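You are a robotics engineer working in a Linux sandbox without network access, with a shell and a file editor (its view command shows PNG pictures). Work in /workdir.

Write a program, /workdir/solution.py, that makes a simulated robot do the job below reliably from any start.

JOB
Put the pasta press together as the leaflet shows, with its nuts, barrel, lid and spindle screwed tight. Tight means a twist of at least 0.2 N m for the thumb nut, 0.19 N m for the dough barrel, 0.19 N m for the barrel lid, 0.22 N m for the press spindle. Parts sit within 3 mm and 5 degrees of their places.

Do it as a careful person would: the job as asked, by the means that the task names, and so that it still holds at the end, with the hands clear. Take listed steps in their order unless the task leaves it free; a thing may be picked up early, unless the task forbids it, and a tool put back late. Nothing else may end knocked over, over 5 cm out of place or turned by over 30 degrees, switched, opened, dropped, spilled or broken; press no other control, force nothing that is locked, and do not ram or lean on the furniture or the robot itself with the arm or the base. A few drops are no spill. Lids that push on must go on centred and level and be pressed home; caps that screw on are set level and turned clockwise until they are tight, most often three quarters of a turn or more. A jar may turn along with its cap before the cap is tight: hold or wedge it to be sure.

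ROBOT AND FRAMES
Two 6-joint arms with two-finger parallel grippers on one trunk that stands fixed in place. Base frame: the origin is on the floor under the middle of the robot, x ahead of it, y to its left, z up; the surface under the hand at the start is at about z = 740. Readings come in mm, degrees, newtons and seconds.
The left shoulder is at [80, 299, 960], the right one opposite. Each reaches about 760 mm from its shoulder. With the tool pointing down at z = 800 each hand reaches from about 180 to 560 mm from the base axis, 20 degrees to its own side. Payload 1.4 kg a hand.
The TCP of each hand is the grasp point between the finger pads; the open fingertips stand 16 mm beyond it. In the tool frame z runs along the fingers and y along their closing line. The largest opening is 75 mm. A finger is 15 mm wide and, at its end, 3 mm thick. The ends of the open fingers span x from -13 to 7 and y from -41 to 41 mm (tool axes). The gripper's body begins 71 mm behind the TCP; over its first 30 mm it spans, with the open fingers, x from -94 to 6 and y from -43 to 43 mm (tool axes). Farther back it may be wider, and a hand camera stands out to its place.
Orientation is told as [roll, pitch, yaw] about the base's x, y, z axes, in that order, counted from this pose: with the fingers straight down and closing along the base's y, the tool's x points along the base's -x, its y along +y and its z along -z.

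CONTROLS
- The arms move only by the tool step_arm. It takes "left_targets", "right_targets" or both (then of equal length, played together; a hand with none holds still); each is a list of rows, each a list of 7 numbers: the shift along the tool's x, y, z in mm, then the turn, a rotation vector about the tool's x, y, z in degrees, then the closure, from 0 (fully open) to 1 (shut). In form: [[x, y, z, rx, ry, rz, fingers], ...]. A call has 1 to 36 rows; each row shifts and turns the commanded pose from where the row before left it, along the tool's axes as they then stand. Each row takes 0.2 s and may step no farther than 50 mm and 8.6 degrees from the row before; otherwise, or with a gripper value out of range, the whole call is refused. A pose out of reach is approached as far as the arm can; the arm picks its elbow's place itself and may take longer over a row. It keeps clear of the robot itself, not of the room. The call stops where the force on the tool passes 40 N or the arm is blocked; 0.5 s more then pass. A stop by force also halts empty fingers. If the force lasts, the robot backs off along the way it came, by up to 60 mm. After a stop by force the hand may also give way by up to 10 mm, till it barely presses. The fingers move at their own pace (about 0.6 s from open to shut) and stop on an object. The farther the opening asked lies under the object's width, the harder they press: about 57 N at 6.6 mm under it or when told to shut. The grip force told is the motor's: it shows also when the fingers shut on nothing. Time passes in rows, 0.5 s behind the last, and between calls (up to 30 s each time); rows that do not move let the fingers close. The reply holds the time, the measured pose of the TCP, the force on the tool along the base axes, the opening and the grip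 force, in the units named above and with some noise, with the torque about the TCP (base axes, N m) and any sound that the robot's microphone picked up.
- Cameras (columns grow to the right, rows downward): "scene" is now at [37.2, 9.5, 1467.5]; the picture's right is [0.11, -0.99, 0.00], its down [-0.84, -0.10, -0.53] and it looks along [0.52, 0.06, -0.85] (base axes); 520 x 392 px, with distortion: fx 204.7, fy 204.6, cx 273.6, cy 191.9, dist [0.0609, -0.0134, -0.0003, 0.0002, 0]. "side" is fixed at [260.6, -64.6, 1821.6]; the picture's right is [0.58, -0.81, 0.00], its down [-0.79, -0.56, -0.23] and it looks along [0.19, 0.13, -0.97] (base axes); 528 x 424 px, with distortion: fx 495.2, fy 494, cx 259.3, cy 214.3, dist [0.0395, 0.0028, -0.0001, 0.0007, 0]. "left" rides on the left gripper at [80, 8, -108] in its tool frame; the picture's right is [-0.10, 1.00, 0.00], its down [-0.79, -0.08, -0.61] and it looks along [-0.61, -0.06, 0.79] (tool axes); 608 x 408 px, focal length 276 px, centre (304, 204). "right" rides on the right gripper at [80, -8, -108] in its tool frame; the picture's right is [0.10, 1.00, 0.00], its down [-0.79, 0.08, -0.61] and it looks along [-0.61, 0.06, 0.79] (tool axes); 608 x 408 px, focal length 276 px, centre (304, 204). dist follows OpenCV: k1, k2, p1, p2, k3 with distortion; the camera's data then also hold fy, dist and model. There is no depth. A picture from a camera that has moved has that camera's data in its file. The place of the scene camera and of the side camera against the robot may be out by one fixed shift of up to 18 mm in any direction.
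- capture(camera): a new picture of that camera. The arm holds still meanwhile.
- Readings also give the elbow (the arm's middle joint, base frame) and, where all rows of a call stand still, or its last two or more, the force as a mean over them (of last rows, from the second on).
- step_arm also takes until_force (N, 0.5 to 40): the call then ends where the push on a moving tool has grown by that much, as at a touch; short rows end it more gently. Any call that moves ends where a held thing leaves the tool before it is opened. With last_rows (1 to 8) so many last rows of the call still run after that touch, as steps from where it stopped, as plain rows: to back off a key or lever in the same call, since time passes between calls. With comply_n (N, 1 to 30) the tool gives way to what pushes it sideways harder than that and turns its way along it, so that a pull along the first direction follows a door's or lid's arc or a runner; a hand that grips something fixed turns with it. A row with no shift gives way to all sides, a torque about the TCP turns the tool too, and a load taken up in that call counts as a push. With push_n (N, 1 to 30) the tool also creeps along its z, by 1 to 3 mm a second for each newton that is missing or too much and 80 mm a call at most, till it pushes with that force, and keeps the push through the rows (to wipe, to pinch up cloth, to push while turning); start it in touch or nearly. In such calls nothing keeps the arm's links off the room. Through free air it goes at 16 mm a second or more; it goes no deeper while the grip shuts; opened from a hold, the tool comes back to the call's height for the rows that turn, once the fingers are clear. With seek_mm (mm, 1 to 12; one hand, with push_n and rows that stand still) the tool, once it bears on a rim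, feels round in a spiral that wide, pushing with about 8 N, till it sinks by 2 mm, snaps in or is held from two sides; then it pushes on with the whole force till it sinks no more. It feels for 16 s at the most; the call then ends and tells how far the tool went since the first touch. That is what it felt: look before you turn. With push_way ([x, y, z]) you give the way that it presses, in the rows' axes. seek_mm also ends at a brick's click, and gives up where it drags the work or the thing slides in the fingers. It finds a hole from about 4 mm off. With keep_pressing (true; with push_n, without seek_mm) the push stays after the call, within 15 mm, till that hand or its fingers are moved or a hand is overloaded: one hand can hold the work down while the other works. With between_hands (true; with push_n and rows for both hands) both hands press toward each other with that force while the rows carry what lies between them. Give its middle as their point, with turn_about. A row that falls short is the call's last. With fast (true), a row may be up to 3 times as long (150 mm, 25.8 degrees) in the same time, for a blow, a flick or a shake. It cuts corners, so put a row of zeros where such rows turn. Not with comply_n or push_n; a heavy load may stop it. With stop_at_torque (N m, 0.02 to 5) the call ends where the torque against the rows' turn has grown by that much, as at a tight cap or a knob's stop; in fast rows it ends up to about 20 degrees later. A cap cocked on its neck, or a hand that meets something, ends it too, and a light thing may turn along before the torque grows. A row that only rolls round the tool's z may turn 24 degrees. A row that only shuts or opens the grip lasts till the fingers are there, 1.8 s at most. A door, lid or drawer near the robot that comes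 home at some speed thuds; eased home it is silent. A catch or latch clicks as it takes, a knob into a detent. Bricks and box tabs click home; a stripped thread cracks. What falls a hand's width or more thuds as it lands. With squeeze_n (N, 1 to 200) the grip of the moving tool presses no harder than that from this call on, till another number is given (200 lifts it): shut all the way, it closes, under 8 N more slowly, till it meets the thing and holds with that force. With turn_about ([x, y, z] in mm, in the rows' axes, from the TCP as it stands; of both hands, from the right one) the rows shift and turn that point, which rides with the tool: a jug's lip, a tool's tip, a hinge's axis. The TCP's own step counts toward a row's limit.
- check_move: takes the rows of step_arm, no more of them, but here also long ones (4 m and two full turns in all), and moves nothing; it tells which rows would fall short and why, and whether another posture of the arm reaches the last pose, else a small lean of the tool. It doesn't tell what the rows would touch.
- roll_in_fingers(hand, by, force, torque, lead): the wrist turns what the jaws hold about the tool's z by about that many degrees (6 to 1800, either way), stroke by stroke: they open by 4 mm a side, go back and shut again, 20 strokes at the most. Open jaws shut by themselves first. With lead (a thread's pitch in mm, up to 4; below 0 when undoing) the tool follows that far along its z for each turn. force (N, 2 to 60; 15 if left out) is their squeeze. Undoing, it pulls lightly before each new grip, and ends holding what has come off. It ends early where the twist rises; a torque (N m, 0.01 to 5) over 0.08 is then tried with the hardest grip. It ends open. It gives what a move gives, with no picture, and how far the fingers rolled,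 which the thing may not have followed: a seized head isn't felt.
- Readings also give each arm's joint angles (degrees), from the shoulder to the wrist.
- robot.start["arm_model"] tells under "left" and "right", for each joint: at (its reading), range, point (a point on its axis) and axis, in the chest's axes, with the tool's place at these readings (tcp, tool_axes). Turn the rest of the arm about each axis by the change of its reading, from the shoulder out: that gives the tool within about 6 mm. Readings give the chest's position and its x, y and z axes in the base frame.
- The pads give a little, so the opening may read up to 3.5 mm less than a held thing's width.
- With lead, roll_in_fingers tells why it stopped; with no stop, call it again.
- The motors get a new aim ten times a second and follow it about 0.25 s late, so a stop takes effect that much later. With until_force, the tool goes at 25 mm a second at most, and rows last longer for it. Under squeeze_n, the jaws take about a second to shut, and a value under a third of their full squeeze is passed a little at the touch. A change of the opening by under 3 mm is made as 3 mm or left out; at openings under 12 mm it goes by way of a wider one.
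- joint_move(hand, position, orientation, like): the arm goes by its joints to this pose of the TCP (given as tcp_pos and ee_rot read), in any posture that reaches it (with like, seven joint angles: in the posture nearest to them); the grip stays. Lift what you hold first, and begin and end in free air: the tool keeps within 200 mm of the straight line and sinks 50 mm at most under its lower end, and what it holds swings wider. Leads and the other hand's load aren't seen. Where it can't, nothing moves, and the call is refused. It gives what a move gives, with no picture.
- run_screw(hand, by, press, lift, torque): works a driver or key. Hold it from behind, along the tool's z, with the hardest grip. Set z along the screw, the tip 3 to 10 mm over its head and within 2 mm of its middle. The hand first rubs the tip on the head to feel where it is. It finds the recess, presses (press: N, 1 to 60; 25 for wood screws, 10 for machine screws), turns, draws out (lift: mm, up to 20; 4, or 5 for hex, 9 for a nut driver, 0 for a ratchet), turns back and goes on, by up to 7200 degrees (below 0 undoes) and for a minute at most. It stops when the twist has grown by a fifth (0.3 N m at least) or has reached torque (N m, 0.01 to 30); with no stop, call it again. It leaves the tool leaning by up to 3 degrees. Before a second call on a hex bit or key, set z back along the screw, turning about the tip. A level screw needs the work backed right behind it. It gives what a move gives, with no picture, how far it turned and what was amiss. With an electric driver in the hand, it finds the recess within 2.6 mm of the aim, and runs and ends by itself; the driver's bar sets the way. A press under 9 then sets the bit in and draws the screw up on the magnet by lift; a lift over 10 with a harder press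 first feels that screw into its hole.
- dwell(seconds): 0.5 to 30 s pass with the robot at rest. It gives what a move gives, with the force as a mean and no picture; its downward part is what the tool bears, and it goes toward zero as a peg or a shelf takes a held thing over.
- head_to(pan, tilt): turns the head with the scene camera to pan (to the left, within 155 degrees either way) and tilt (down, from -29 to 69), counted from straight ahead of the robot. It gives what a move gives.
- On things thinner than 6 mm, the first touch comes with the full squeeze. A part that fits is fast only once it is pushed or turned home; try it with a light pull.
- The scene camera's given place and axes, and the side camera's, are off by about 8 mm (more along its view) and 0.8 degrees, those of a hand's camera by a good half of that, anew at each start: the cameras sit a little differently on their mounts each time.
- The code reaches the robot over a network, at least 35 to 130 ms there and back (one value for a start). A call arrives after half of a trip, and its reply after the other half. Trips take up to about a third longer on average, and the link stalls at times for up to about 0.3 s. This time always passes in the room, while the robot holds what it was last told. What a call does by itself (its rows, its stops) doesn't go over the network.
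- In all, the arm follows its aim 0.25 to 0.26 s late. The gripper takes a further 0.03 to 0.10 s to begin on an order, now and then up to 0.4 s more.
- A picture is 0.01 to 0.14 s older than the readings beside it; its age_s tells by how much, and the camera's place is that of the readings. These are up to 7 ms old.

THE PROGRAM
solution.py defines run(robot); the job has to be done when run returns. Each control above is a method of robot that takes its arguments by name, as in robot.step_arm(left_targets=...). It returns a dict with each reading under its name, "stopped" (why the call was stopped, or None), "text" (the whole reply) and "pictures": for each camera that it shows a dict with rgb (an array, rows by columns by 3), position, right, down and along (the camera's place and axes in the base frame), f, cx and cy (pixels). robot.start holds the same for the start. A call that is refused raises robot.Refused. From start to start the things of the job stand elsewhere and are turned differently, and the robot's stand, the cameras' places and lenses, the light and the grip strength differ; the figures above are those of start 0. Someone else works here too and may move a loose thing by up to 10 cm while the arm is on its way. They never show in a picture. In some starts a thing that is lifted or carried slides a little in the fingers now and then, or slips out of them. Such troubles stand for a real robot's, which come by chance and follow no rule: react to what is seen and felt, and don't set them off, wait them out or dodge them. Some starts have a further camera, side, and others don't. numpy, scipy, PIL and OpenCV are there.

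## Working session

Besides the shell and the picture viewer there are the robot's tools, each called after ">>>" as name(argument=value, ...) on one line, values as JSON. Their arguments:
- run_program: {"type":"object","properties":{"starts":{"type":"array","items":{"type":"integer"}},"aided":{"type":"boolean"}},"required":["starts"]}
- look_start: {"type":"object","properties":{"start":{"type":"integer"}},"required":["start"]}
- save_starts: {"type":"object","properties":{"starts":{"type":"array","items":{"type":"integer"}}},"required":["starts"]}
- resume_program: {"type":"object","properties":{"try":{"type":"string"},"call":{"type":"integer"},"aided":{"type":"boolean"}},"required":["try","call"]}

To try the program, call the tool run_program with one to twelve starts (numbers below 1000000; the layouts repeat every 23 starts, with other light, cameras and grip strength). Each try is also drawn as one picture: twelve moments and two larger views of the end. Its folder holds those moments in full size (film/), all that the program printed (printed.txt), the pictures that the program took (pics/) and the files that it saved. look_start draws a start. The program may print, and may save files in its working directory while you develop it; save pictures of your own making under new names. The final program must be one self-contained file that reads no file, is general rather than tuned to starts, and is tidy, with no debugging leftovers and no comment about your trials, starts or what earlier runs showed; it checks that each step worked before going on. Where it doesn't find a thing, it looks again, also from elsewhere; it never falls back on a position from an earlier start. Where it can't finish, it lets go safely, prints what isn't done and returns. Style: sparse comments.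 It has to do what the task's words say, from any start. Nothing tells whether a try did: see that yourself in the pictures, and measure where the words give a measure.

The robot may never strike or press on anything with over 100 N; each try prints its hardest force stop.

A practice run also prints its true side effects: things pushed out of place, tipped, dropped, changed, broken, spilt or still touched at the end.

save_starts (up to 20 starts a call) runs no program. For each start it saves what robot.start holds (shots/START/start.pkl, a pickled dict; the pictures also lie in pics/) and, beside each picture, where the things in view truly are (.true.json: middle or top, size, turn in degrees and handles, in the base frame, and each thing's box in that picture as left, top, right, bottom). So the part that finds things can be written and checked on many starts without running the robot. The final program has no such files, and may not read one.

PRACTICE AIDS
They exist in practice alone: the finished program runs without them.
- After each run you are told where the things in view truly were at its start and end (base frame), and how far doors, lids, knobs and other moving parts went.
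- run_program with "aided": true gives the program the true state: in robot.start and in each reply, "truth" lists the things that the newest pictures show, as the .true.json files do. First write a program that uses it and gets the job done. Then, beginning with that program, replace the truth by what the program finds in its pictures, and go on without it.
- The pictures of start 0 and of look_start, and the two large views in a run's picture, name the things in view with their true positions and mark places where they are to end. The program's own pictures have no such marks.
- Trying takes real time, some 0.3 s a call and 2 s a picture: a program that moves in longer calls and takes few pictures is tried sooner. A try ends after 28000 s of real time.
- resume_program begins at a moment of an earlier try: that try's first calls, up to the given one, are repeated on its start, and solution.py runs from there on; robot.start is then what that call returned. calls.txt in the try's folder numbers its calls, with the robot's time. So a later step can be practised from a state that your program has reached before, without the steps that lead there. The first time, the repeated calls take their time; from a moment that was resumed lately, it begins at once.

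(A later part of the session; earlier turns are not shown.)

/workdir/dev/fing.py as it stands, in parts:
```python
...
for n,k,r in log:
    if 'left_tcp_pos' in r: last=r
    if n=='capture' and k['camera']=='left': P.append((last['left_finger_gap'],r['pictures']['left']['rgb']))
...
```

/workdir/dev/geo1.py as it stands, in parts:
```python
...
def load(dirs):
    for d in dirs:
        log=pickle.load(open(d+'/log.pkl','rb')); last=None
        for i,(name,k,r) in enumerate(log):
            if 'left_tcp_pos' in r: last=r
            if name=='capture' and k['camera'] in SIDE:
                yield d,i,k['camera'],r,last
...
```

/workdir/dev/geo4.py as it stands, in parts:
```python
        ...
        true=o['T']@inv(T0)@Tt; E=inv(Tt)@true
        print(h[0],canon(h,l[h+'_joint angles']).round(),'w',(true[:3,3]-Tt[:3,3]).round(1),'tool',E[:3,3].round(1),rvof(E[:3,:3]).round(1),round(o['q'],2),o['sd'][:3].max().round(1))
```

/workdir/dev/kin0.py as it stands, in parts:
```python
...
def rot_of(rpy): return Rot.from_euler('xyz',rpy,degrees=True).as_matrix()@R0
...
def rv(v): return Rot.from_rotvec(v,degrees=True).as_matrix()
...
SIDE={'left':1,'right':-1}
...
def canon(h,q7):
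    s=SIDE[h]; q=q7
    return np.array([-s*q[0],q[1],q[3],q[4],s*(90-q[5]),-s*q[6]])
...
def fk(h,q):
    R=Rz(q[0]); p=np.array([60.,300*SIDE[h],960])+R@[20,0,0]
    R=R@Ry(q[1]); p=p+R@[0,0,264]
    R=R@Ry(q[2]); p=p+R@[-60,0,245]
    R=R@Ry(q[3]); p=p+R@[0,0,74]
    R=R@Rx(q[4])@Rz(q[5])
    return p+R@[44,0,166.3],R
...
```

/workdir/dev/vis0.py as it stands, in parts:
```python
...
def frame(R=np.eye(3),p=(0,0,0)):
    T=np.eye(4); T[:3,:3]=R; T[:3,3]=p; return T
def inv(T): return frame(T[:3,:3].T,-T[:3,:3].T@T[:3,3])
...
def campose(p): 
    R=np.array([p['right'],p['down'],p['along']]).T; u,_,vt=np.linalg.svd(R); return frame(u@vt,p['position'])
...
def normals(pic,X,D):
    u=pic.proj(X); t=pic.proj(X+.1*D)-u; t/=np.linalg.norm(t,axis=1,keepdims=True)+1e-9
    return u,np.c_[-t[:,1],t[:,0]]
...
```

```bash
cd /workdir/dev; cat > fing2.py <<'E'
from vis0 import *
M={}
for h in SIDE:
    ms=[]
    for s in range(40):
        st=pickle.load(open(f'../shots/{s}/start.pkl','rb'))
        ms.append(inv(frame(rot_of(st[h+'_ee_rot']),st[h+'_tcp_pos']))@campose(st['pictures'][h]))
    ms=np.array(ms); M[h]=frame(Rot.from_matrix(ms[:,:3,:3]).mean().as_matrix(),ms[:,:3,3].mean(0)); print(h,M[h].round(4).tolist(),ms.std(0)[:3].round(4).tolist())
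    print(Rot.from_matrix(M[h][:3,:3]).as_euler('ZXY',degrees=True))
print(st['pictures']['left']['right'],st['pictures']['left']['position'])
C=frame(M['left'][:3,:3],[78.829,7.7495,-107.7])@frame(rv([0,.1,.1]),[-2.9,-2.5,2.2])
print(C[:3,3])
def ray(u): return C[:3,:3]@np.r_[(np.array(u)-[303.5,203.5])/275.5,1]
for nm,sg,a,b in [('tip',-1,(231,181),(305.5,174.5)),('knee',-1,(207,217),(295,210)),('sh',-1,(121,301),(236.5,297)),('cor',-1,(106,327),(232.5,320)),('in',-1,(170,325),(301,319)),('tip',1,(389,168.5),(312,174.5)),('knee',1,(420,201),(326,207)),('sh',1,(505,268),(387,285)),('cor',1,(538,311),(397,319)),('c2',1,(555,333),(405,343)),('sl',1,(324,328),(191,335))]:
    A=np.c_[ray(a),-ray(b)]; t=np.linalg.lstsq(A,[0,sg*37.45,0],rcond=None)[0]; print(nm,sg,(C[:3,3]+ray(b)*t[1]).round(1))
for u,y in [((236,181),-37.45),((240.5,196),-37.45),((241,240),-37.45),((240,360),-37.45),((384,169),37.45),((382,183),37.45),((386,223),37.45),((402,317),37.45)]:
    d=ray(u); print(u,(C[:3,3]+d*(y-C[1,3])/d[1]).round(1))
E
python3 fing2.py
```

```text
left [[-0.0978, -0.7869, -0.6093, 79.874], [0.9952, -0.0776, -0.0596, 7.7845], [-0.0004, -0.6122, 0.7907, -108.211], [0.0, 0.0, 0.0, 1.0]] [[0.0009, 0.0006, 0.0008, 0.77], [0.0001, 0.0009, 0.0008, 0.6787], [0.0009, 0.0008, 0.0006, 0.2342]]
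[ 95.63 -37.75   0.03]
right [[0.0973, -0.787, -0.6092, 79.8095], [0.9953, 0.0767, 0.0598, -7.8027], [-0.0003, -0.6121, 0.7908, -107.2364], [0.0, 0.0, 0.0, 1.0]] [[0.001, 0.0005, 0.0007, 0.5195], [0.0001, 0.001, 0.001, 0.4159], [0.001, 0.0007, 0.0005, 0.3018]]
[ 84.43 -37.74   0.03]
[0.11 0.99 0.  ] [ 186.    75.5 1095.1]
[  79.74    4.93 -104.43]
tip -1 [ 8.2 -0.8 11.6]
knee -1 [  8.3  -5.4 -15.7]
sh -1 [  7.2 -22.9 -54.8]
cor -1 [  8.4 -22.1 -63. ]
in -1 [  8.4  -2.7 -63.8]
tip 1 [ 7.8  2.4 11.7]
knee 1 [  9.4   7.4 -16.7]
sh 1 [  2.8  24.4 -50.7]
cor 1 [  5.5  23.8 -63.7]
c2 1 [  5.   24.2 -70.1]
sl 1 [  6.5 -34.  -65.7]
(236, 181) [  4.9 -37.4  16.4]
(240.5, 196) [ -4.9 -37.4  16.5]
(241, 240) [-19.9 -37.4  -2.1]
(240, 360) [-52.1 -37.4 -47.9]
(384, 169) [ 7.5 37.4 11.6]
(382, 183) [-1.5 37.4 12.9]
(386, 223) [-16.6  37.4  -0.9]
(402, 317) [-39.   37.4 -38.5]
```

```bash
cd /workdir/dev; cat > t1.py <<'E'
from vis0 import *
for s in (0,1):
  log=pickle.load(open(f'../runs/008_start{s}/log.pkl','rb'))
  for i,(n,k,r) in enumerate(log):
    if 'left_tcp_pos' in r: last=r
    if n=='capture' and k['camera']=='left':
        h='left'; T=frame(rot_of(last[h+'_ee_rot']),last[h+'_tcp_pos']); m=inv(T)@campose(r['pictures'][h])
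        q=canon(h,last[h+'_joint angles'])
        print(s,i,m[:3,3].round(2),Rot.from_matrix(m[:3,:3]).as_euler('ZXY',degrees=True).round(2),'fk-read',(fk(h,q)[0]-T[:3,3]).round(1),r['pictures'][h]['age_s'],r['pictures'][h]['position'],T[:3,3])
print(repr(r['pictures']['scene']['right']) if 'pictures' in r else '')
E
python3 t1.py
```

```text
0 3 [  79.54    9.01 -108.4 ] [ 95.72 -37.82   0.04] fk-read [ 0.4  0.1 -0.1] 0.046 [ 266.2  204.4 1106.5] [329.4 152.5 999.4]
0 5 [  80.61    9.23 -108.12] [ 95.7  -37.79   0.05] fk-read [-0.   0.7 -0. ] 0.027 [ 276.   189.9 1097.7] [281.1 112.2 987.2]
0 7 [  78.75    8.3  -108.26] [ 95.54 -37.84  -0.07] fk-read [-0.   0.1  0.3] 0.048 [ 194.2  163.2 1105.9] [272.9 168.1 997.4]
0 9 [  78.59    8.96 -108.14] [ 95.75 -37.82  -0.08] fk-read [ 0.1 -0.2 -0.1] 0.049 [ 211.5  378.8 1107. ] [288.7 379.4 997.5]
0 12 [  78.88    8.67 -108.26] [ 95.7  -37.83   0.04] fk-read [0.2 0.4 0.2] 0.044 [ 211.4  379.4 1107.2] [288.9 379.4 997.6]
0 15 [  78.49    8.69 -108.5 ] [ 95.6  -37.8   -0.07] fk-read [0.1 0.2 0.1] 0.04 [ 211.7  379.7 1107.3] [289.  379.4 997.6]
0 18 [  78.69    8.55 -108.42] [ 95.6  -37.84  -0.05] fk-read [-0.   0.1  0. ] 0.035 [ 211.6  379.8 1107.3] [289.1 379.6 997.7]
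0 22 [  79.93    8.96 -108.38] [ 95.77 -37.8    0.06] fk-read [ 0.1 -0.1 -0.1] 0.026 [ 360.8  500.2 1073.7] [386.6 404.5 982.1]
0 24 [  78.99    8.01 -108.  ] [ 95.61 -37.85  -0.01] fk-read [-0.2  0.1 -0.2] 0.047 [ 332.3  382.9 1084.2] [429.6 397.1 993.1]
0 26 [  78.8     8.43 -107.94] [ 95.68 -37.83  -0.01] fk-read [-0.  -0.6 -0.2] 0.04 [ 399.   291.6 1057.1] [517.9 280.  996.6]
0 28 [  78.81    8.83 -107.99] [ 95.62 -37.77  -0.01] fk-read [0.1 0.4 0.2] 0.022 [ 355.5  140.3 1060.9] [468.2 107.5 996.3]
0 30 [  78.39    7.73 -108.33] [ 95.53 -37.74  -0.05] fk-read [-0.1 -0.2 -0.1] 0.021 [ 332.2   55.1 1058.3] [406.8 114.1 964. ]
1 3 [  79.16    7.87 -108.41] [ 95.38 -37.68  -0.04] fk-read [0.3 0.3 0.3] 0.044 [ 266.9  203.8 1105.5] [328.3 150.1 998.6]
1 5 [  79.55    8.85 -108.36] [ 95.57 -37.78  -0.06] fk-read [-0.2  0.4 -0.2] 0.043 [ 275.4  188.5 1097.2] [279.8 111.  987.1]
1 7 [  79.25    7.15 -108.1 ] [ 95.43 -37.72  -0.01] fk-read [-0.1 -0.1 -0.4] 0.047 [ 194.3  161.9 1107. ] [273.3 167.  998.6]
1 9 [  78.93    7.79 -108.03] [ 95.71 -37.73   0.04] fk-read [ 0.   0.  -0.4] 0.046 [ 210.9  379.9 1106.9] [289.  380.9 998. ]
1 12 [  79.05    7.45 -108.23] [ 95.58 -37.73   0.07] fk-read [ 0.1 -0.2 -0.4] 0.033 [ 211.   379.8 1107.1] [289.2 380.6 998. ]
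1 15 [  78.94    7.61 -108.43] [ 95.57 -37.73   0.08] fk-read [ 0.   0.5 -0.2] 0.033 [ 211.1  379.6 1107.1] [289.2 380.1 997.8]
1 18 [  79.04    7.58 -108.43] [ 95.51 -37.73   0.08] fk-read [ 0.1  0.1 -0.2] 0.043 [ 211.1  379.5 1107.1] [289.3 379.9 997.8]
1 22 [  78.94    8.74 -108.03] [ 95.68 -37.75   0.03] fk-read [-0.6  0.1  0. ] 0.022 [ 361.2  496.5 1071. ] [386.7 401.1 980.3]
1 24 [  78.78    7.04 -108.19] [ 95.39 -37.75   0.05] fk-read [ 0.2 -0.1 -0.1] 0.016 [ 334.2  381.8 1083.2] [430.9 397.8 991.8]
1 26 [  78.8     7.54 -107.88] [ 95.64 -37.78   0.19] fk-read [-0.  -0.2 -0.1] 0.026 [ 400.5  288.7 1051.3] [518.9 278.6 989.8]
1 28 [  79.09    7.47 -107.78] [ 95.53 -37.72   0.13] fk-read [-0.1 -0.1  0. ] 0.045 [ 356.6  137.8 1057.3] [469.8 106.1 993.2]
1 30 [  79.27    7.14 -108.23] [ 95.42 -37.69  -0.02] fk-read [ 0.3 -0.   0.4] 0.037 [ 332.5   53.1 1056.4] [407.2 114.  962.8]
array([-0.44, -0.9 ,  0.  ])
```

```bash
mkdir -p /workdir/dev/src; cd /workdir/dev/src; cat > a_geometry.py <<'E'
"""Assembles the pasta press with the two arms, guided by the hand cameras. Units: mm, degrees."""
import cv2
import numpy as np
from numpy.linalg import norm
from scipy.spatial.transform import Rotation

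TABLE = 740.0
SIDES = {"left": 1, "right": -1}
UP = np.array([0.0, 0.0, 1.0])


class Setback(Exception):
    """A step did not work."""


# ---------------------------------------------------------------- frames

def turn(vector):
    return cv2.Rodrigues(np.radians(np.asarray(vector, float)))[0]


def turn_of(R):
    return Rotation.from_matrix(R).as_rotvec(degrees=True)


def rx(angle):
    c, s = np.cos(np.radians(angle)), np.sin(np.radians(angle))
    return np.array([[1, 0, 0], [0, c, -s], [0, s, c]])


def ry(angle):
    c, s = np.cos(np.radians(angle)), np.sin(np.radians(angle))
    return np.array([[c, 0, s], [0, 1, 0], [-s, 0, c]])


def rz(angle):
    c, s = np.cos(np.radians(angle)), np.sin(np.radians(angle))
    return np.array([[c, -s, 0], [s, c, 0], [0, 0, 1]])


def frame(R=np.eye(3), p=(0, 0, 0)):
    T = np.eye(4)
    T[:3, :3], T[:3, 3] = R, p
    return T


def shift(*p):
    return frame(p=p)


def nudge(six):
    return frame(turn(six[3:]), six[:3])


def inv(T):
    return frame(T[:3, :3].T, -T[:3, :3].T @ T[:3, 3])


def apply(T, points):
    return np.asarray(points, float) @ T[:3, :3].T + T[:3, 3]


def heading(v):
    return np.degrees(np.arctan2(v[1], v[0]))


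def lean(T):
    return np.degrees(np.arccos(np.clip(T[2, 2], -1, 1)))


def wrap(angle, period=360):
    return (angle + period / 2) % period - period / 2


def circle(radius, count, phase=0):
    a = np.radians(phase + 360 * np.arange(count) / count)
    return radius * np.c_[np.cos(a), np.sin(a)]


# ---------------------------------------------------------------- arm kinematics

DOWN = np.diag([-1.0, 1.0, -1.0])
UPPER, FORE, WRIST, HAND = 264.0, np.array([-60.0, 0, 245]), 74.0, np.array([44.0, 0, 166.3])
BEND = np.degrees(np.arctan2(-FORE[0], FORE[2]))
LOWEST, HIGHEST = np.array([-120, -85, BEND + 12, -86, -86, -116]), np.array([120, 115, 170, 86, 86, 116])


def shoulder(side):
    return np.array([60.0, 300.0 * side, 960.0])


def pointing(yaw, tilt=0):
    """Tool axes with the fingers down, leaning forward by tilt, and turned by yaw."""
    return rz(yaw) @ ry(-tilt) @ DOWN


def links(side, q):
    """The elbow, the two wrist joints and the tool's frame at joint angles q."""
    R = rz(q[0])
    elbow = shoulder(side) + R @ (ry(q[1]) @ [0, 0, UPPER] + [20, 0, 0])
    R = R @ ry(q[1] + q[2])
    first = elbow + R @ FORE
    R = R @ ry(q[3])
    second = first + R[:, 2] * WRIST
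    R = R @ rx(q[4]) @ rz(q[5])
    return elbow, first, second, frame(R, second + R @ HAND)


def forward(side, q):
    return links(side, q)[3]


def inverse(side, T):
    """Joint angles for a tool frame, or None beyond the arm's length."""
    w = T[:3, 3] - T[:3, :3] @ HAND - shoulder(side)
    swing = heading(w)
    M = rz(-swing) @ T[:3, :3]
    pitch = np.degrees(np.arctan2(M[0, 2], M[2, 2])) % 360
    aside = -np.degrees(np.arcsin(np.clip(M[1, 2], -1, 1)))
    roll = heading(((ry(pitch) @ rx(aside)).T @ M)[:, 0])
    out = np.hypot(w[0], w[1]) - 20 - WRIST * np.sin(np.radians(pitch))
    up = w[2] - WRIST * np.cos(np.radians(pitch))
    fore = norm(FORE)
    c = (out ** 2 + up ** 2 - UPPER ** 2 - fore ** 2) / (2 * UPPER * fore)
    if abs(c) > 1:
        return None
    fold = np.arccos(c)
    upper = np.degrees(np.arctan2(out, up) - np.arctan2(fore * np.sin(fold), UPPER + fore * c))
    elbow = np.degrees(fold) + BEND
    return np.array([swing, upper, elbow, pitch - upper - elbow, aside, roll])


def spare(q):
    """How many degrees q keeps from the joint limits."""
    return -99.0 if q is None else min((q - LOWEST).min(), (HIGHEST - q).min())


# An arm's errors: joint offsets, sag, backlash, shoulder place, camera mount and a local rest.
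OFFSET, SAG, PLAY, STAND, MOUNT, REST = (slice(0, 6), slice(6, 9), slice(9, 15), slice(15, 21),
                                         slice(21, 27), slice(27, 33))
ERROR_MEAN = np.r_[np.zeros(6), .5, 1.2, 4, .18, .08, .03, .1, .15, .1, 0, 0, 0, 0, -.5, np.zeros(13)]
ERROR_SPREAD = np.r_[.4, .7, .9, 3, 2, 3, .5, 1.2, 3, .06, .06, .05, .2, .08, .25, 10, 6, 5, .3, .5, .3,
                     4, 4, 4, .35, .35, .35, .6, .6, .5, .13, .13, .13]


def true_tool(side, q, lag, errors, rest=1.0):
    """Where the tool truly is when the joints read q and trail their command by lag."""
    q = q + errors[OFFSET] + errors[PLAY] * np.clip(lag / [.4, 1, 1, 1, .6, 1], -1, 1)
    levers = np.sin(np.radians([q[1], q[1] + q[2] - BEND, q[1] + q[2] + q[3]])) * [.79, .4, .11]
    q[1:4] += errors[SAG] * np.cumsum(levers[::-1])[::-1]
    stand = shift(*shoulder(side)) @ nudge(errors[STAND]) @ shift(*-shoulder(side))
    return stand @ forward(side, q) @ nudge(rest * errors[REST])


def mount(side, errors):
    return frame(rz(90 + 5.6 * side) @ rx(-37.75), [79.9, 7.8 * side, -107.7]) @ nudge(errors[MOUNT])
E
cat > b_shapes.py <<'E'


# ---------------------------------------------------------------- the parts

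class Shape:
    """Edges and bulk of a part in its own frame, whose origin is the middle of its foot."""

    def __init__(self, rings=(), bars=(), tubes=(), patches=(), period=0):
        self.rings = rings      # x, y, radius, z
        self.bars = bars        # one end, other end, radius
        self.tubes = tubes      # x, y, inner radius, outer radius, foot, top
        self.patches = patches  # colour, inner radius, outer radius, z
        self.period = period    # the turn after which it looks the same; 0 if round
        self.radius = max((np.hypot(t[0], t[1]) + t[3] for t in tubes), default=0)
        self.height = max((t[5] for t in tubes), default=0)


def post(radius, foot, top, x=0, y=0):
    return (x, y, foot), (x, y, top), radius


RODS = circle(66, 3, 90)
ARM_EDGES = [(rz(a) @ [y, 36, 6], rz(a) @ [y, 57, 6], 0) for a in (0, 120, 240) for y in (-10, 10)]
SHAPES = {
    "base": Shape([(0, 0, 81.6, 11.2), (0, 0, 81.7, 1)] + [(x, y, 3.5, 95) for x, y in RODS],
                  [post(4, 14, 93, x, y) for x, y in RODS],
                  [(0, 0, 0, 81.6, 0, 11.2)] + [(x, y, 0, 3.7, 0, 95) for x, y in RODS],
                  [("red", 40, 78, 12)], 120),
    "dish": Shape([(0, 0, 49.8, 26), (0, 0, 46.2, 26), (0, 0, 46.2, 6)], [],
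                  [(0, 0, 46.2, 49.8, 16, 26), (0, 0, 0, 46.2, 0, 9), (0, 0, 44, 47, 6, 16)],
                  [("white", 0, 44, 26)]),
    "leg": Shape([(0, 0, 10.9, 60), (0, 0, 4.5, 60), (0, 0, 10.9, 0)], [post(10.9, 0, 60)],
                 [(0, 0, 0, 10.9, 0, 60)], [("wood", 6, 10, 60), ("dark", 0, 3, 60)]),
    "plate": Shape([(x, y, r, 6) for x, y in RODS for r in (5, 12.5)] + [(0, 0, 22.5, 18), (0, 0, 25.5, 18)],
                   ARM_EDGES,
                   [(0, 0, 22.5, 25.5, 0, 18), (0, 0, 19, 33.5, 0, 6)]
                   + [(k * x, k * y, 0, r, 0, 6) for x, y in RODS for k, r in ((1, 12.5), (.66, 10))],
                   [("steel", 24, 32, 10)], 120),
    "nut": Shape([(0, 0, 13.3, 14), (0, 0, 4, 14), (0, 0, 13.3, 0)], [], [(0, 0, 0, 13.3, 0, 14)],
                 [("brass", 6, 12, 14), ("dark", 0, 2.5, 14)]),
    "die": Shape([(0, 0, 21.5, 17.5), (0, 0, 21.5, 0)], [], [(0, 0, 0, 21.5, 0, 17.5)],
                 [("brass", 17, 20, 18), ("brass", 0, 7, 18)]),
    "barrel": Shape([(0, 0, 22.6, 77), (0, 0, 28.8, 68)], [],
                    [(0, 0, 22.6, 25.5, 0, 77), (0, 0, 22.6, 28.8, 0, 68)],
                    [("steel", 23, 26, 77), ("dark", 0, 19, 77)]),
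    "piston": Shape([(0, 0, 21.8, 19.3), (0, 0, 22, 0), (0, 0, 6.5, 41)], [post(7, 20, 40)],
                    [(0, 0, 0, 21.8, 0, 19.3), (0, 0, 0, 6.5, 0, 41)], [("white", 0, 19, 20)]),
    "lid": Shape([(0, 0, 29, 16), (0, 0, 29, 0), (0, 0, 5.2, 21)], [],
                 [(0, 0, 0, 29, 0, 16), (0, 0, 0, 12, 0, 21)], [("red", 8, 26, 16)]),
    "spindle": Shape([(0, 0, 11.8, 55)], [((13 * s, 0, 44), (31 * s, 0, 44), 6) for s in (1, -1)],
                     [(0, 0, 0, 5, 0, 33), (0, 0, 0, 12, 33, 55)] + [(x, 0, 0, 5.5, 39, 49) for x in (-27, -17, 17, 27)],
                     [("steel", 0, 10, 55)], 180),
    "holder": Shape([(0, 0, 5.7, 30), (0, 0, 27.6, 28.5), (0, 0, 27.6, 0)], [], [(0, 0, 0, 27.6, 0, 28.5)],
                    [("wood", 9, 25, 30), ("dark", 0, 3.5, 30)]),
}

# A finger's corners in the tool frame; y counts outward from its pad.
FINGER = np.array([[7.5, 0, 12], [7.5, 1.7, 12], [5, 1.7, 16.5], [-5, 0, 16.5], [-5, 2, 16.5], [-19, 0, -2],
                   [-50, 0, -48], [7.5, 0, -64], [7.5, 6.4, -16], [6, 23.7, -53], [7, 23.5, -64]])


def finger_edges(gap):
    ends = [(FINGER[1], FINGER[8]), (FINGER[8], FINGER[9]), (FINGER[0], FINGER[1])]
    if gap > 60:
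        ends += [(FINGER[3], FINGER[5]), (FINGER[5], FINGER[6])]
    return Shape(bars=[((a + [0, gap / 2, 0]) * [1, s, 1], (b + [0, gap / 2, 0]) * [1, s, 1], 0)
                       for a, b in ends for s in (1, -1)])


def hidden(points, eye, tubes, skin=.35):
    """Which points the tubes hide from the eye."""
    out = np.zeros(len(points), bool)
    d = eye - points
    dz = np.where(abs(d[:, 2]) < 1e-6, 1e-6, d[:, 2])
    a = (d[:, :2] ** 2).sum(1) + 1e-9
    for x, y, inner, outer, foot, top in tubes:
        p = points[:, :2] - [x, y]
        t0, t1 = (foot + skin - points[:, 2]) / dz, (top - skin - points[:, 2]) / dz
        b, c = (p * d[:, :2]).sum(1), (p ** 2).sum(1)
        root = np.sqrt(np.maximum(b * b - a * (c - (outer - skin) ** 2), 0))
        enter = np.maximum(np.maximum(np.minimum(t0, t1), (-b - root) / a), 0)
        leave = np.minimum(np.minimum(np.maximum(t0, t1), (root - b) / a), 1)
        hit = enter < leave
        if inner:
            far = np.maximum(c + 2 * b * enter + a * enter ** 2, c + 2 * b * leave + a * leave ** 2)
            hit &= far > (inner + skin) ** 2
        out |= hit
    return out


def outline(shape, eye, step):
    """Points on the shape's edges as seen from the eye, and the edges' directions there."""
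    points, ways = [], []
    for x, y, radius, z in shape.rings:
        spokes = circle(1, int(np.clip(6.3 * radius / step, 10, 90)))
        points.append(np.c_[radius * spokes + [x, y], np.full(len(spokes), z)])
        ways.append(np.c_[-spokes[:, 1], spokes[:, 0], np.zeros(len(spokes))])
    for a, b, radius in shape.bars:
        a, way = np.array(a, float), np.subtract(b, a)
        axis = way / norm(way)
        off = eye - a - axis * ((eye - a) @ axis)
        if norm(off) < 1.5 * radius + 1:
            continue
        seen = norm(way) * norm(off) / norm(eye - a)
        along = a + np.linspace(0, 1, int(np.clip(seen / step, 2, 20)) + 2)[1:-1, None] * way
        c = radius / norm(off)
        for s in (1, -1) if radius else (1,):
            points.append(along + c * (c * off + s * np.sqrt(1 - c * c) * np.cross(axis, off)))
            ways.append(np.tile(axis, (len(along), 1)))
    points, ways = np.concatenate(points), np.concatenate(ways)
    shown = ~hidden(points, eye, shape.tubes)
    return points[shown], ways[shown]
E
cat > c_vision.py <<'E'


# ---------------------------------------------------------------- pictures

class Picture:
    """A hand camera's picture with the readings of its arm."""

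    def __init__(self, shot, side, q, lag, gap):
        self.side, self.q, self.lag, self.gap = side, q, lag, gap
        self.f, self.centre = shot["f"], np.array([shot["cx"], shot["cy"]]) - .5
        self.rgb = np.asarray(shot["rgb"], np.uint8)
        self.camera = self.clear = None

    def prepare(self, camera, on_tool):
        self.camera = camera
        self.image = cv2.GaussianBlur(self.rgb.astype(np.float32), (0, 0), .7)
        dx, dy = (cv2.Sobel(self.image, -1, i, 1 - i, scale=1 / 8) for i in (1, 0))
        self.slopes = np.dstack([(dx * dx).sum(2), (dx * dy).sum(2), (dy * dy).sum(2)])
        fingers = np.zeros(self.rgb.shape[:2], np.uint8)
        for s in (1, -1):
            corners = self.pixels(apply(inv(on_tool), (FINGER + [0, self.gap / 2, 0]) * [1, s, 1]))
            for part in (corners[:9], corners[6:]):
                cv2.fillConvexPoly(fingers, cv2.convexHull(np.round(part).astype(np.int32)), 1)
        self.clear = 1 - cv2.dilate(fingers, np.ones((7, 7), np.uint8))
        self.clear[300:] = self.clear[:3] = self.clear[:, :3] = self.clear[:, -3:] = 0

    def pixels(self, X):
        return X[..., :2] / np.maximum(X[..., 2:], 1) * self.f + self.centre

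    def on_plane(self, pixel, z):
        ray = self.camera[:3, :3] @ np.r_[(pixel - self.centre) / self.f, 1]
        return self.camera[:3, 3] + ray * (z - self.camera[2, 3]) / min(ray[2], -1e-3)

    @staticmethod
    def sample(image, u):
        grid = np.clip(u, -999, 9999).astype(np.float32).reshape(-1, u.shape[-2], 2)
        return cv2.remap(image, grid, None, cv2.INTER_LINEAR).reshape(u.shape[:-1] + image.shape[2:])

    def visible(self, X, blockers):
        shown = (X[:, 2] > 30) & (self.sample(self.clear, self.pixels(X)) > 0)
        for shape, A in blockers:
            back = inv(A)
            shown &= ~hidden(apply(back, X), back[:3, 3], shape.tubes)
        return shown

    def edges(self, shape, A, blockers=None):
        """The visible outline of a shape at A: camera points, pixels and pixel normals."""
        points, ways = outline(shape, inv(A)[:3, 3], 3 * norm(A[:3, 3]) / self.f)
        X, ways = apply(A, points), ways @ A[:3, :3].T
        if blockers is not None:
            shown = self.visible(X, blockers)
            X, ways = X[shown], ways[shown]
        u = self.pixels(X)
        t = self.pixels(X + .1 * ways) - u
        return X, u, np.c_[-t[:, 1], t[:, 0]] / (norm(t, axis=1, keepdims=True) + 1e-9)

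    def support(self, u, n):
        """How well the picture's edges follow an outline, up to 1; u may be a stack of outlines."""
        s = self.sample(self.slopes, u)
        across = s[..., 0] * n[:, 0] ** 2 + 2 * s[..., 1] * n[:, 0] * n[:, 1] + s[..., 2] * n[:, 1] ** 2
        total = s[..., 0] + s[..., 2]
        return ((2 * across - total) / (total + 1e-3) * np.sqrt(total) / (np.sqrt(total) + 8)).mean(-1)

    def best_shift(self, u, n, spread):
        """The shift of an outline, within the covariance spread, that fits best, and its support."""
        reach = int(min(3 * np.sqrt(spread.diagonal().max()), 45)) + 1
        grid = np.mgrid[-reach:reach + 1, -reach:reach + 1].reshape(2, -1).T
        far = (grid @ np.linalg.inv(spread) * grid).sum(1)
        grid, far = grid[far <= 10], far[far <= 10]
        thin = slice(None, None, 1 + len(u) * len(grid) // 300000)
        scores = self.support(u[thin] + grid[:, None], n[thin])
        best = np.argmax(scores - .008 * far)
        return grid[best], scores[best]

    def edge_offsets(self, u, n, width):
        """How far along its normal the nearest strong edge lies from each point, and how clear it is."""
        steps = np.arange(-np.ceil(2.2 * width) - 1.5, np.ceil(2.2 * width) + 1.6, .5)
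        colours = self.sample(self.image, u[:, None] + steps[None, :, None] * n[:, None])
        slope = norm(colours[:, 2:] - colours[:, :-2], axis=2)
        peak = (slope[:, 1:-1] >= slope[:, :-2]) & (slope[:, 1:-1] >= slope[:, 2:])
        i, j = np.arange(len(u)), (np.sqrt(slope[:, 1:-1]) * peak * np.exp(-.5 * (steps[2:-2] / width) ** 2)).argmax(1)
        a, b, c = slope[i, j], slope[i, j + 1], slope[i, j + 2]
        offsets = steps[j + 2] + .25 * np.clip((a - c) / np.minimum(a - 2 * b + c, -1e-3), -1, 1)
        return offsets, np.clip((b - 3) / 12, 0, 1) * peak[i, j]


class Thing:
    def __init__(self, kind, index):
        self.kind, self.shape, self.slot = kind, SHAPES[kind], slice(index, index + 6)
        self.parent = None  # None on the table, a side while held, or the thing it is fixed to
        self.axes = np.eye(3)
        self.known = self.fitted = False
        self.match = None


class World:
    """One Kalman filter over both arms' errors and the places of all things."""
    COUNTS = dict(base=1, dish=1, leg=3, plate=1, nut=3, die=1, barrel=1, piston=1, lid=1, spindle=1, holder=1)

    def __init__(self):
        size = len(ERROR_MEAN)
        self.slots = {1: np.arange(size), -1: np.arange(size, 2 * size)}
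        kinds = [kind for kind, count in self.COUNTS.items() for _ in range(count)]
        self.things = [Thing(kind, 2 * size + 6 * i) for i, kind in enumerate(kinds)]
        self.x = np.r_[ERROR_MEAN, ERROR_MEAN, np.zeros(6 * len(kinds))]
        self.P = np.diag(np.r_[ERROR_SPREAD, ERROR_SPREAD, np.zeros(6 * len(kinds))] ** 2)
        self.seen_from = {1: np.zeros(6), -1: np.zeros(6)}

    def all(self, kind):
        return [t for t in self.things if t.kind == kind]

    def one(self, kind):
        return self.all(kind)[0]

    def errors(self, side, x=None):
        return (self.x if x is None else x)[self.slots[side]]

    def kept(self, side, q):
        """The share of the local rest that carries over from the last picture to the posture q."""
        return .9 * np.exp(-norm(q - self.seen_from[side]) / 25)

    def tool(self, side, q, lag):
        return true_tool(side, q, lag, self.errors(side), self.kept(side, q) / .9)

    def local(self, thing, x=None):
        six = (self.x if x is None else x)[thing.slot]
        return frame(turn(six[3:]) @ thing.axes, six[:3])

    def pose(self, thing, x=None):
        T = self.local(thing, x)
        return self.pose(thing.parent, x) @ T if isinstance(thing.parent, Thing) else T

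    def place(self, thing, T, spread, parent=None):
        thing.parent, thing.axes, thing.known = parent, T[:3, :3].copy(), True
        self.x[thing.slot] = np.r_[T[:3, 3], 0, 0, 0]
        self.P[thing.slot] = self.P[:, thing.slot] = 0
        self.loosen(thing, spread)

    def stand(self, thing, xy, yaw, spread, yaw_spread=5):
        self.place(thing, frame(rz(yaw), [xy[0], xy[1], TABLE]),
                   [spread, spread, .1, .03, .03, yaw_spread if thing.shape.period else 0])

    def loosen(self, thing, spread):
        self.P[thing.slot, thing.slot] += np.diag(np.square(spread))

    def cameras(self, pic, x):
        errors = self.errors(pic.side, x)
        on_tool = mount(pic.side, errors)
        return true_tool(pic.side, pic.q, pic.lag, errors) @ on_tool, on_tool

    def in_camera(self, thing, cameras, x):
        """A thing's frame as the camera has it; None stands for the fingers."""
        if thing is None:
            return inv(cameras[1])
        return inv(cameras[thing.parent in (1, -1)]) @ self.pose(thing, x)

    def twists(self, pic, things, x):
        """For each thing, how its place before the camera changes with the filter's state."""
        here = self.cameras(pic, x)
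        moved = [(i, self.cameras(pic, x + .01 * (np.arange(len(x)) == i))) for i in self.slots[pic.side]]
        out = {}
        for thing in things:
            B, back = np.zeros((6, len(x))), inv(self.in_camera(thing, here, x))
            own = [t for t in (thing, getattr(thing, "parent", None)) if isinstance(t, Thing)]
            changes = [(i, self.in_camera(thing, c, x)) for i, c in moved]
            changes += [(i, self.in_camera(thing, here, x + .01 * (np.arange(len(x)) == i)))
                        for t in own for i in range(t.slot.start, t.slot.stop)]
            for i, A in changes:
                D = A @ back
                B[:, i] = np.r_[D[:3, 3], (D[2, 1] - D[1, 2]) / 2, (D[0, 2] - D[2, 0]) / 2, (D[1, 0] - D[0, 1]) / 2] * 100
            out[thing] = B
        return out

    def scene(self, pic, x=None):
        """The frames of the known things before the camera."""
        x = self.x if x is None else x
        cameras = self.cameras(pic, x)
        frames = {t: self.in_camera(t, cameras, x) for t in self.things if t.known and t.parent != -pic.side}
        return {t: A for t, A in frames.items() if A[2, 3] > 20}

    @staticmethod
    def blockers(frames, A, shape, but=None):
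        def near(t, B):
            apart = norm(np.cross(A[:3, 3], B[:3, 3])) / max(norm(A[:3, 3]), norm(B[:3, 3]))
            return apart < shape.radius + shape.height + t.shape.radius + t.shape.height
        return [(t.shape, B) for t, B in frames.items() if t is not but and near(t, B)]

    def observe(self, pic):
        """Fits the known things to a picture. Each thing's match tells how well it fits, None if unseen."""
        rest = self.slots[pic.side][REST]
        kept = self.kept(pic.side, pic.q)
        self.x[rest] *= kept
        self.P[rest] *= kept
        self.P[:, rest] *= kept
        self.P[rest, rest] += (1 - kept ** 2) * ERROR_SPREAD[REST] ** 2
        self.seen_from[pic.side] = pic.q
        pic.prepare(*self.cameras(pic, self.x))
        for thing in self.things:
            thing.match = None
        frames = self.scene(pic)
        shown = [t for t, A in frames.items()
                 if A[2, 3] < 650 and len(pic.edges(t.shape, A, self.blockers(frames, A, t.shape, t))[0]) >= 12]
        shown.sort(key=lambda t: -t.shape.radius / norm(frames[t][:3, 3]))
        if not any(t.parent == pic.side for t in self.things):
            shown.insert(0, None)
        while shown:
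            x, P, matches = self.fit(pic, shown)
            for thing in filter(None, shown):
                thing.match = matches[thing]
            poor = [t for t in shown if matches[t] < .5]
            if not poor:
                self.x, self.P = x, P
                break
            shown.remove(min(poor, key=matches.get))
        pic.prepare(*self.cameras(pic, self.x))

    def outlines(self, pic, things, x):
        frames, cameras = self.scene(pic, x), self.cameras(pic, x)
        for thing in things:
            A = self.in_camera(thing, cameras, x)
            if thing is None:
                X, u, n = pic.edges(finger_edges(pic.gap), A)
                yield thing, X[u[:, 1] < 290], u[u[:, 1] < 290], n[u[:, 1] < 290]
            else:
                yield thing, *pic.edges(thing.shape, A, self.blockers(frames, A, thing.shape, thing))

    def fit(self, pic, things):
        def rates(X, n):
            G = np.c_[n * pic.f / X[:, 2:], -(n * X[:, :2]).sum(1) * pic.f / X[:, 2] ** 2]
            return np.c_[G, np.cross(X, G)]

        x, P, twists = self.x.copy(), self.P.copy(), self.twists(pic, things, self.x)
        for thing in things:
            _, X, u, n = next(self.outlines(pic, [thing], x))
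            if len(X) < 8:
                continue
            J = rates(np.tile(X.mean(0), (2, 1)), np.eye(2)) @ twists[thing]
            spread = J @ P @ J.T + np.eye(2)
            if spread.trace() > 4:
                step, support = pic.best_shift(u, n, spread)
                if support > .15:
                    gain = P @ J.T @ np.linalg.inv(spread)
                    x, P = x + gain @ step, P - gain @ J @ P
        rough = max(np.sqrt(np.diag(B @ P @ B.T)[3:5].max()) for B in twists.values()) > .01
        matches = dict.fromkeys(things, 0.0)
        for width in (4, 3, 2, 1.5, 1, 1) if rough else (2, 1.3, 1):
            lines = [(t, rates(X, n) @ twists[t], *pic.edge_offsets(u, n, width))
                     for t, X, u, n in self.outlines(pic, things, x) if len(X) >= 8]
            if not lines:
                break
            J, e = np.vstack([line[1] for line in lines]), np.concatenate([line[2] for line in lines])
            # Neighbouring points share their errors, so a thing counts as a few points only.
            w = np.concatenate([line[3] * min(1, 25 / len(line[3])) for line in lines]) / (.45 * width) ** 2
            used = np.flatnonzero(abs(J).sum(0))
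            J, before = J[:, used], (x - self.x)
            change = before
            for _ in range(3):
                W = w / (1 + ((e - J @ (change - before)[used]) / (.6 * width)) ** 2)
                H = J.T @ (J * W[:, None])
                gain = self.P[:, used] @ np.linalg.inv(np.eye(len(used)) + H @ self.P[np.ix_(used, used)])
                change = gain @ (J.T @ (W * (e + J @ before[used])))
            x, P = self.x + change, self.P - gain @ H @ self.P[used]
            for thing, Jt, et, wt in lines:
                matches[thing] = np.mean(wt * (abs(et - Jt @ (change - before)) < 1))
        return x, (P + P.T) / 2, matches
E
cd ..; cat > lib.py <<'E'
import glob,pickle,sys,time
_src=''.join(open(f).read() for f in sorted(glob.glob('/workdir/dev/src/[a-z]_*.py')))
open('/tmp/whole.py','w').write(_src)
exec(compile(_src,'/tmp/whole.py','exec'))
np.set_printoptions(precision=2,suppress=True,linewidth=190)
NAME={'pasta press base':'base','pasta dish':'dish','three-armed plate':'plate','wooden leg':'leg','pasta die':'die','dough piston':'piston','dough barrel':'barrel','barrel lid':'lid','press spindle':'spindle','thumb nut':'nut','spindle holder':'holder'}
def read_pose(r,h): return frame(Rotation.from_euler('xyz',r[h+'_ee_rot'],degrees=True).as_matrix()@DOWN,r[h+'_tcp_pos'])
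def truth_of(t):
    xy=np.array(t['centre'][:2],float)
    if 'plate' in t['name']: xy+=(rz(t['yaw'])@[0,-17.5,0])[:2]
    return NAME.get(t['name']),xy,t['yaw']
def load_old(d):
    log=pickle.load(open(d+'/log.pkl','rb')); pics=[]; truth={}
    for n,k,r in log:
        if 'left_tcp_pos' in r: last=r
        for t in r.get('truth',[]): truth[t['name'],tuple(t['centre'][:2])]=t
        if n=='capture' and k['camera'] in SIDES:
            h=k['camera']; s=SIDES[h]; q=inverse(s,read_pose(last,h)); c=k['cmd'][h]
            pics.append(Picture(r['pictures'][h],s,q,q-inverse(s,frame(c[1],c[0])),last[h+'_finger_gap']))
    return pics,[truth_of(t) for t in truth.values() if t['name'] in NAME]
def overlay(w,pic,sc=2,fingers=True):
    im=cv2.resize(pic.rgb[:,:,::-1],None,fx=sc,fy=sc,interpolation=cv2.INTER_CUBIC)
    for t,X,u,n in w.outlines(pic,[None]*fingers+list(w.scene(pic)),w.x):
        for p in u: cv2.circle(im,tuple(int(v) for v in (p+.5)*sc),1 if sc>1.4 else 0,(0,255,0) if t is None or (t.match or 0)>=.5 else (255,0,255),-1)
    return im
def grid(ims,cols,out='/tmp/a.png'):
    ims=ims+[ims[0]*0]*(-len(ims)%cols); cv2.imwrite(out,np.vstack([np.hstack(ims[i:i+cols]) for i in range(0,len(ims),cols)]))
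E
cat > t2.py <<'E'
from lib import *
out={}
for s in range(12):
    pics,truth=load_old(f'../runs/008_start{s}'); w=World(); t0=time.time()
    for k,xy,yaw in truth:
        t=[t for t in w.all(k) if not t.known][0]; w.stand(t,xy,yaw,.4,.5)
    ims=[]; ms={}
    for i,p in enumerate(pics):
        w.observe(p)
        for t in w.things:
            if t.match is not None: ms.setdefault(t.kind,[]).append(t.match)
        if i in (0,1,6,12): ims.append(overlay(w,p,1.5))
    if s==0: grid(ims,2)
    print(s,round(time.time()-t0,1),{k:(round(float(np.median(v)),2),sum(int(x<.5) for x in v),len(v)) for k,v in ms.items()})
    for sd in (1,-1): print('   ',w.errors(sd)[:27].round(1))
    out[s]=(w.x,[p.camera for p in pics])
pickle.dump(out,open('/tmp/cal12.pkl','wb'))
E
OMP_NUM_THREADS=1 OPENBLAS_NUM_THREADS=1 python3 t2.py
```

```text
0 3.1 {'base': (0.88, 0, 23), 'dish': (0.94, 1, 14), 'leg': (0.98, 0, 47), 'plate': (0.8, 1, 22), 'nut': (0.84, 0, 26), 'barrel': (0.97, 0, 10), 'lid': (1.0, 0, 8), 'spindle': (0.94, 0, 11), 'die': (0.98, 0, 8), 'piston': (0.91, 0, 10), 'holder': (0.95, 0, 10)}
    [ 0.2 -0.2 -0.2 -2.1  1.2  2.7  0.9  1.   3.3  0.2  0.1  0.   0.1  0.2  0.1 -8.8 -0.2  0.9  0.1 -0.7  0.1 -3.8 -0.6  2.8  0.   0.3 -0.1]
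    [  0.2   0.2  -0.1  -3.4   1.1   3.4   0.7   0.8   3.    0.2   0.1   0.    0.1   0.1   0.1 -13.5  -2.5   2.1  -0.   -1.    0.1   3.7   5.1   2.8   0.   -0.4  -0.4]
1 2.6 {'base': (0.87, 0, 14), 'dish': (1.0, 0, 11), 'nut': (0.85, 0, 26), 'die': (0.97, 0, 17), 'barrel': (0.89, 0, 21), 'piston': (0.9, 0, 11), 'lid': (1.0, 0, 19), 'plate': (0.82, 0, 12), 'leg': (0.96, 0, 20), 'holder': (1.0, 0, 5), 'spindle': (0.92, 0, 1)}
    [-0.3  1.7  0.8 -3.3 -1.5 -2.3 -0.2  0.2 -1.7  0.   0.1  0.   0.1  0.  -0.1 -7.8 -1.1  2.4  0.4 -0.7 -0.2  1.6  6.5  5.1 -0.3 -0.1  0.2]
    [-0.   0.6 -0.1 -1.3 -0.3  0.8  0.6  0.9  2.5  0.1  0.1  0.   0.   0.1  0.  -5.3 -1.5 -0.5 -0.  -1.4 -0.   1.9  5.2 -0.2 -0.1  0.  -0.3]
2 2.3 {'base': (0.91, 0, 21), 'dish': (1.0, 0, 15), 'leg': (0.98, 0, 25), 'plate': (0.8, 0, 12), 'die': (0.98, 0, 11), 'piston': (0.9, 0, 12), 'lid': (0.98, 0, 12), 'nut': (0.82, 0, 29), 'barrel': (0.87, 0, 16), 'holder': (0.98, 0, 6), 'spindle': (0.87, 0, 4)}
    [  0.2  -0.6  -0.4  -4.2  -0.2  -2.5   0.6   0.8   3.8   0.2   0.1   0.    0.1   0.1   0.2 -18.3  -0.5  -0.5   0.2  -0.3   0.1   3.5   2.9  -6.2  -0.1   0.4   0.2]
    [-0.3 -0.   0.1 -0.4 -1.6  0.9  0.7  1.2  2.   0.2  0.1  0.   0.1  0.2  0.2  0.3 -2.7  0.1 -0.2 -0.8 -0.1 -6.3 -1.4  0.8  0.2 -0.2  0.4]
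3 2.5 {'base': (0.92, 0, 22), 'dish': (1.0, 0, 13), 'die': (0.97, 0, 15), 'barrel': (0.93, 0, 20), 'piston': (0.92, 0, 20), 'lid': (1.0, 0, 20), 'spindle': (0.7, 1, 8), 'leg': (0.87, 0, 25), 'nut': (0.82, 0, 22), 'plate': (0.77, 0, 11), 'holder': (0.88, 0, 5)}
    [-0.2  0.3  0.   2.7 -1.8  1.4  1.   0.9  2.5  0.2  0.1  0.   0.1  0.2  0.1  9.7 -3.2  1.3  0.3 -0.9 -0.1 -0.8  2.6  4.7  0.4 -0.4  0.1]
    [-0.1 -0.4 -0.1 -1.8 -0.8 -1.1  0.9  1.4  2.8  0.2  0.1  0.   0.1  0.1  0.2 -5.7 -1.5  0.7  0.  -0.6 -0.   0.5  6.3 -8.4  0.4  0.  -0.1]
4 2.9 {'base': (0.9, 0, 24), 'dish': (0.99, 0, 9), 'leg': (0.88, 3, 37), 'plate': (0.84, 0, 21), 'nut': (0.83, 1, 28), 'die': (0.96, 0, 10), 'barrel': (0.91, 1, 14), 'piston': (0.9, 1, 10), 'lid': (1.0, 1, 12), 'spindle': (0.92, 0, 12), 'holder': (0.92, 0, 12)}
    [-0.   0.7 -0.4 -1.  -0.7  2.8  0.8  0.7  2.6  0.2  0.1  0.   0.1  0.1  0.1 -5.5 -2.5 -0.7 -0.2 -1.2 -0.   0.   3.2  5.5  0.4 -0.4 -0.1]
    [ 0.  -0.2  0.1  4.7 -0.9  0.5  0.6  1.2  4.9  0.2  0.1  0.   0.1  0.1  0.1 20.4 -3.8 -2.4 -0.  -0.5  0.  -1.7  6.  -5.7  0.   0.1  0.4]
5 2.5 {'base': (0.88, 0, 24), 'dish': (0.92, 1, 11), 'leg': (0.98, 0, 40), 'plate': (0.81, 0, 20), 'nut': (0.86, 1, 29), 'die': (1.0, 0, 11), 'barrel': (0.98, 0, 12), 'piston': (0.93, 0, 18), 'lid': (1.0, 0, 11), 'holder': (0.96, 0, 8), 'spindle': (0.94, 0, 7)}
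    [-0.1  0.1  0.2  1.9  0.4  2.   0.8  1.4  3.2  0.2  0.1  0.   0.1  0.2  0.1 10.   1.5  0.7 -0.  -0.9 -0.   3.9  3.9 -3.5  0.1 -0.1 -0.1]
    [ 0.3 -0.5 -0.2 -1.9  1.7  2.9  0.9  1.   2.1  0.2  0.1 -0.   0.1  0.1 -0.  -7.3 -0.3  0.8 -0.  -0.4  0.2 -4.5  0.7  4.   0.2  0.4  0.7]
6 2.5 {'base': (0.9, 0, 22), 'dish': (0.88, 0, 18), 'leg': (0.98, 0, 25), 'nut': (0.85, 1, 31), 'die': (0.97, 0, 11), 'barrel': (0.94, 0, 20), 'lid': (0.98, 0, 15), 'piston': (0.94, 0, 17), 'plate': (0.84, 0, 13), 'spindle': (0.89, 0, 5), 'holder': (0.97, 0, 6)}
    [ -0.1   0.1  -0.   -2.9  -1.2  -1.2   0.6   1.2   4.    0.2   0.1   0.    0.1   0.1   0.1 -10.3  -1.5   1.1   0.   -1.   -0.1   2.3   3.9   6.3   0.4  -0.3  -0.2]
    [  0.2   0.5  -0.5  -2.9   1.4  -1.3   0.6   0.8   3.    0.2   0.1   0.    0.1   0.1   0.1 -13.5   1.9   1.5   0.2  -0.9   0.1   4.5  -1.4   2.2  -0.4  -0.1  -0. ]
7 2.6 {'base': (0.9, 0, 22), 'dish': (0.86, 1, 17), 'leg': (0.93, 2, 31), 'plate': (0.79, 0, 18), 'nut': (0.8, 1, 32), 'die': (0.98, 0, 10), 'barrel': (0.89, 0, 9), 'piston': (0.88, 0, 13), 'lid': (1.0, 0, 11), 'spindle': (0.94, 0, 11), 'holder': (0.95, 0, 10)}
    [-0.2  0.   0.1 -1.6 -1.8 -2.   0.7  1.3  3.   0.2  0.1  0.   0.1  0.1  0.  -5.2 -1.3  0.8  0.1 -1.  -0.1  2.7  7.1 -1.9  0.3  0.4  0.5]
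    [-0.  -0.2 -0.   1.2 -0.3 -0.6  0.9  1.5  2.4  0.2  0.1  0.   0.1  0.1  0.   6.7 -0.2 -1.3 -0.  -0.8 -0.   4.1  5.3  5.4  0.2  0.1  0.3]
8 2.7 {'base': (0.89, 0, 24), 'dish': (0.93, 0, 16), 'leg': (0.98, 1, 34), 'plate': (0.8, 0, 21), 'nut': (0.84, 1, 34), 'die': (0.77, 0, 14), 'piston': (0.79, 0, 11), 'lid': (0.97, 0, 12), 'holder': (0.97, 0, 11), 'barrel': (0.78, 1, 8), 'spindle': (0.98, 0, 6)}
    [-0.2  0.  -0.3 -1.2 -1.2 -1.8  1.1  1.1  3.   0.2  0.1  0.   0.1  0.1  0.1 -6.2  0.2 -0.9 -0.  -1.2 -0.1  2.7  1.6  2.5  0.4  0.2  0. ]
    [-0.   0.4  0.   0.6  0.   0.7  0.8  1.3  3.1  0.2  0.1  0.   0.1  0.1  0.1  3.7  0.  -0.5  0.2 -1.4 -0.   0.1  0.6  7.2  0.5 -0.   0. ]
9 2.9 {'base': (0.87, 0, 23), 'dish': (0.91, 0, 13), 'leg': (0.89, 0, 34), 'plate': (0.84, 0, 22), 'nut': (0.83, 1, 41), 'die': (0.94, 0, 11), 'barrel': (0.84, 1, 7), 'piston': (0.89, 1, 12), 'lid': (0.99, 0, 9), 'holder': (0.93, 0, 12), 'spindle': (0.93, 0, 8)}
    [ 0.2  0.1  0.   1.9  1.2  3.1  0.6  0.8  3.5  0.2  0.1  0.   0.1  0.1  0.1  9.1 -0.4 -1.3 -0.1 -0.7  0.1  3.   0.1  3.  -0.1  0.1 -0. ]
    [-0.2 -0.4 -0.2  0.1 -1.6  3.1  0.6  1.   3.3  0.2  0.1  0.   0.1  0.1  0.1  1.3 -4.9 -0.4 -0.2 -0.3 -0.1  3.8  0.3 -7.9  0.2  0.2  0.5]
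10 2.4 {'base': (0.89, 0, 23), 'dish': (1.0, 0, 12), 'leg': (0.93, 0, 37), 'plate': (0.75, 0, 21), 'nut': (0.8, 0, 39), 'die': (0.93, 0, 14), 'piston': (0.89, 0, 11), 'lid': (0.98, 0, 11), 'holder': (0.92, 0, 11), 'barrel': (0.94, 0, 6), 'spindle': (0.86, 0, 5)}
    [ 0.2 -0.4 -0.2  0.2  0.6  3.6  0.7  1.   3.5  0.2  0.1  0.   0.1  0.1  0.   0.5 -1.6 -1.5  0.1 -0.5  0.1  1.8 -1.1 -4.7  0.   0.  -0.1]
    [-0.  -0.2 -0.2 -1.1  0.2  0.7  0.8  1.   0.8  0.2  0.1  0.   0.1  0.1  0.  -4.7  0.  -1.  -0.2 -0.9 -0.  -1.5  3.4 -1.5  0.5  0.1 -0.2]
11 2.6 {'base': (0.9, 0, 23), 'dish': (0.92, 0, 14), 'leg': (0.96, 0, 27), 'plate': (0.78, 1, 16), 'nut': (0.85, 0, 36), 'die': (0.97, 0, 17), 'piston': (0.89, 4, 15), 'lid': (1.0, 0, 11), 'barrel': (0.96, 0, 6), 'holder': (0.92, 0, 9), 'spindle': (0.87, 0, 6)}
    [ 0.3 -0.2 -0.1 -0.2  2.3 -4.5  0.7  1.   2.8  0.2  0.1  0.   0.1  0.1  0.1 -0.8  7.  -1.8  0.3 -0.8  0.1 -0.5 -1.  -5.2  0.2  0.5  0. ]
    [ 0.4 -0.1  0.3  2.5  2.2  0.3  0.7  1.4  3.7  0.2  0.1  0.   0.   0.1  0.1 12.8  2.1 -0.8  0.1 -0.8  0.2  3.1  4.3  4.5 -0.3 -0.3 -0.1]
```

```bash
cd /workdir/dev; export OMP_NUM_THREADS=1 OPENBLAS_NUM_THREADS=1; cat > t3.py <<'E'
from lib import *
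M={1:[],-1:[]}
for s in range(40):
    st=pickle.load(open(f'../shots/{s}/start.pkl','rb'))
    for h,sd in SIDES.items():
        w=World(); p=Picture(st['pictures'][h],sd,inverse(sd,read_pose(st,h)),np.zeros(6),74.9); w.observe(p)
        e=w.errors(sd); D=mount(sd,e)@inv(mount(sd,e*0))
        if abs(e[MOUNT]).sum()>0: M[sd].append(np.r_[D[:3,3],e[MOUNT]])
for sd in M: m=np.array(M[sd]); print(len(m),m.mean(0),np.median(m,0),m.std(0),abs(m).max(0))
E
python3 t3.py
```

```text
40 [-0.49  0.02 -0.81  0.17  1.56 -0.33  0.29 -0.04 -0.04] [-0.41  0.92  0.24  0.45  1.7  -0.24  0.31 -0.04 -0.06] [3.9  2.79 3.65 2.65 3.26 4.24 0.16 0.13 0.23] [9.17 6.22 7.7  5.79 7.79 9.8  0.6  0.29 0.56]
40 [-2.17  0.22 -0.91 -0.04  2.83  0.63  0.24  0.02  0.04] [-2.61  0.   -0.34  0.14  3.15  1.72  0.23 -0.03 -0.  ] [3.07 3.46 4.5  3.17 2.32 4.95 0.18 0.16 0.28] [ 7.34 11.37  9.53  9.42  7.01  7.93  0.59  0.63  0.89]
```

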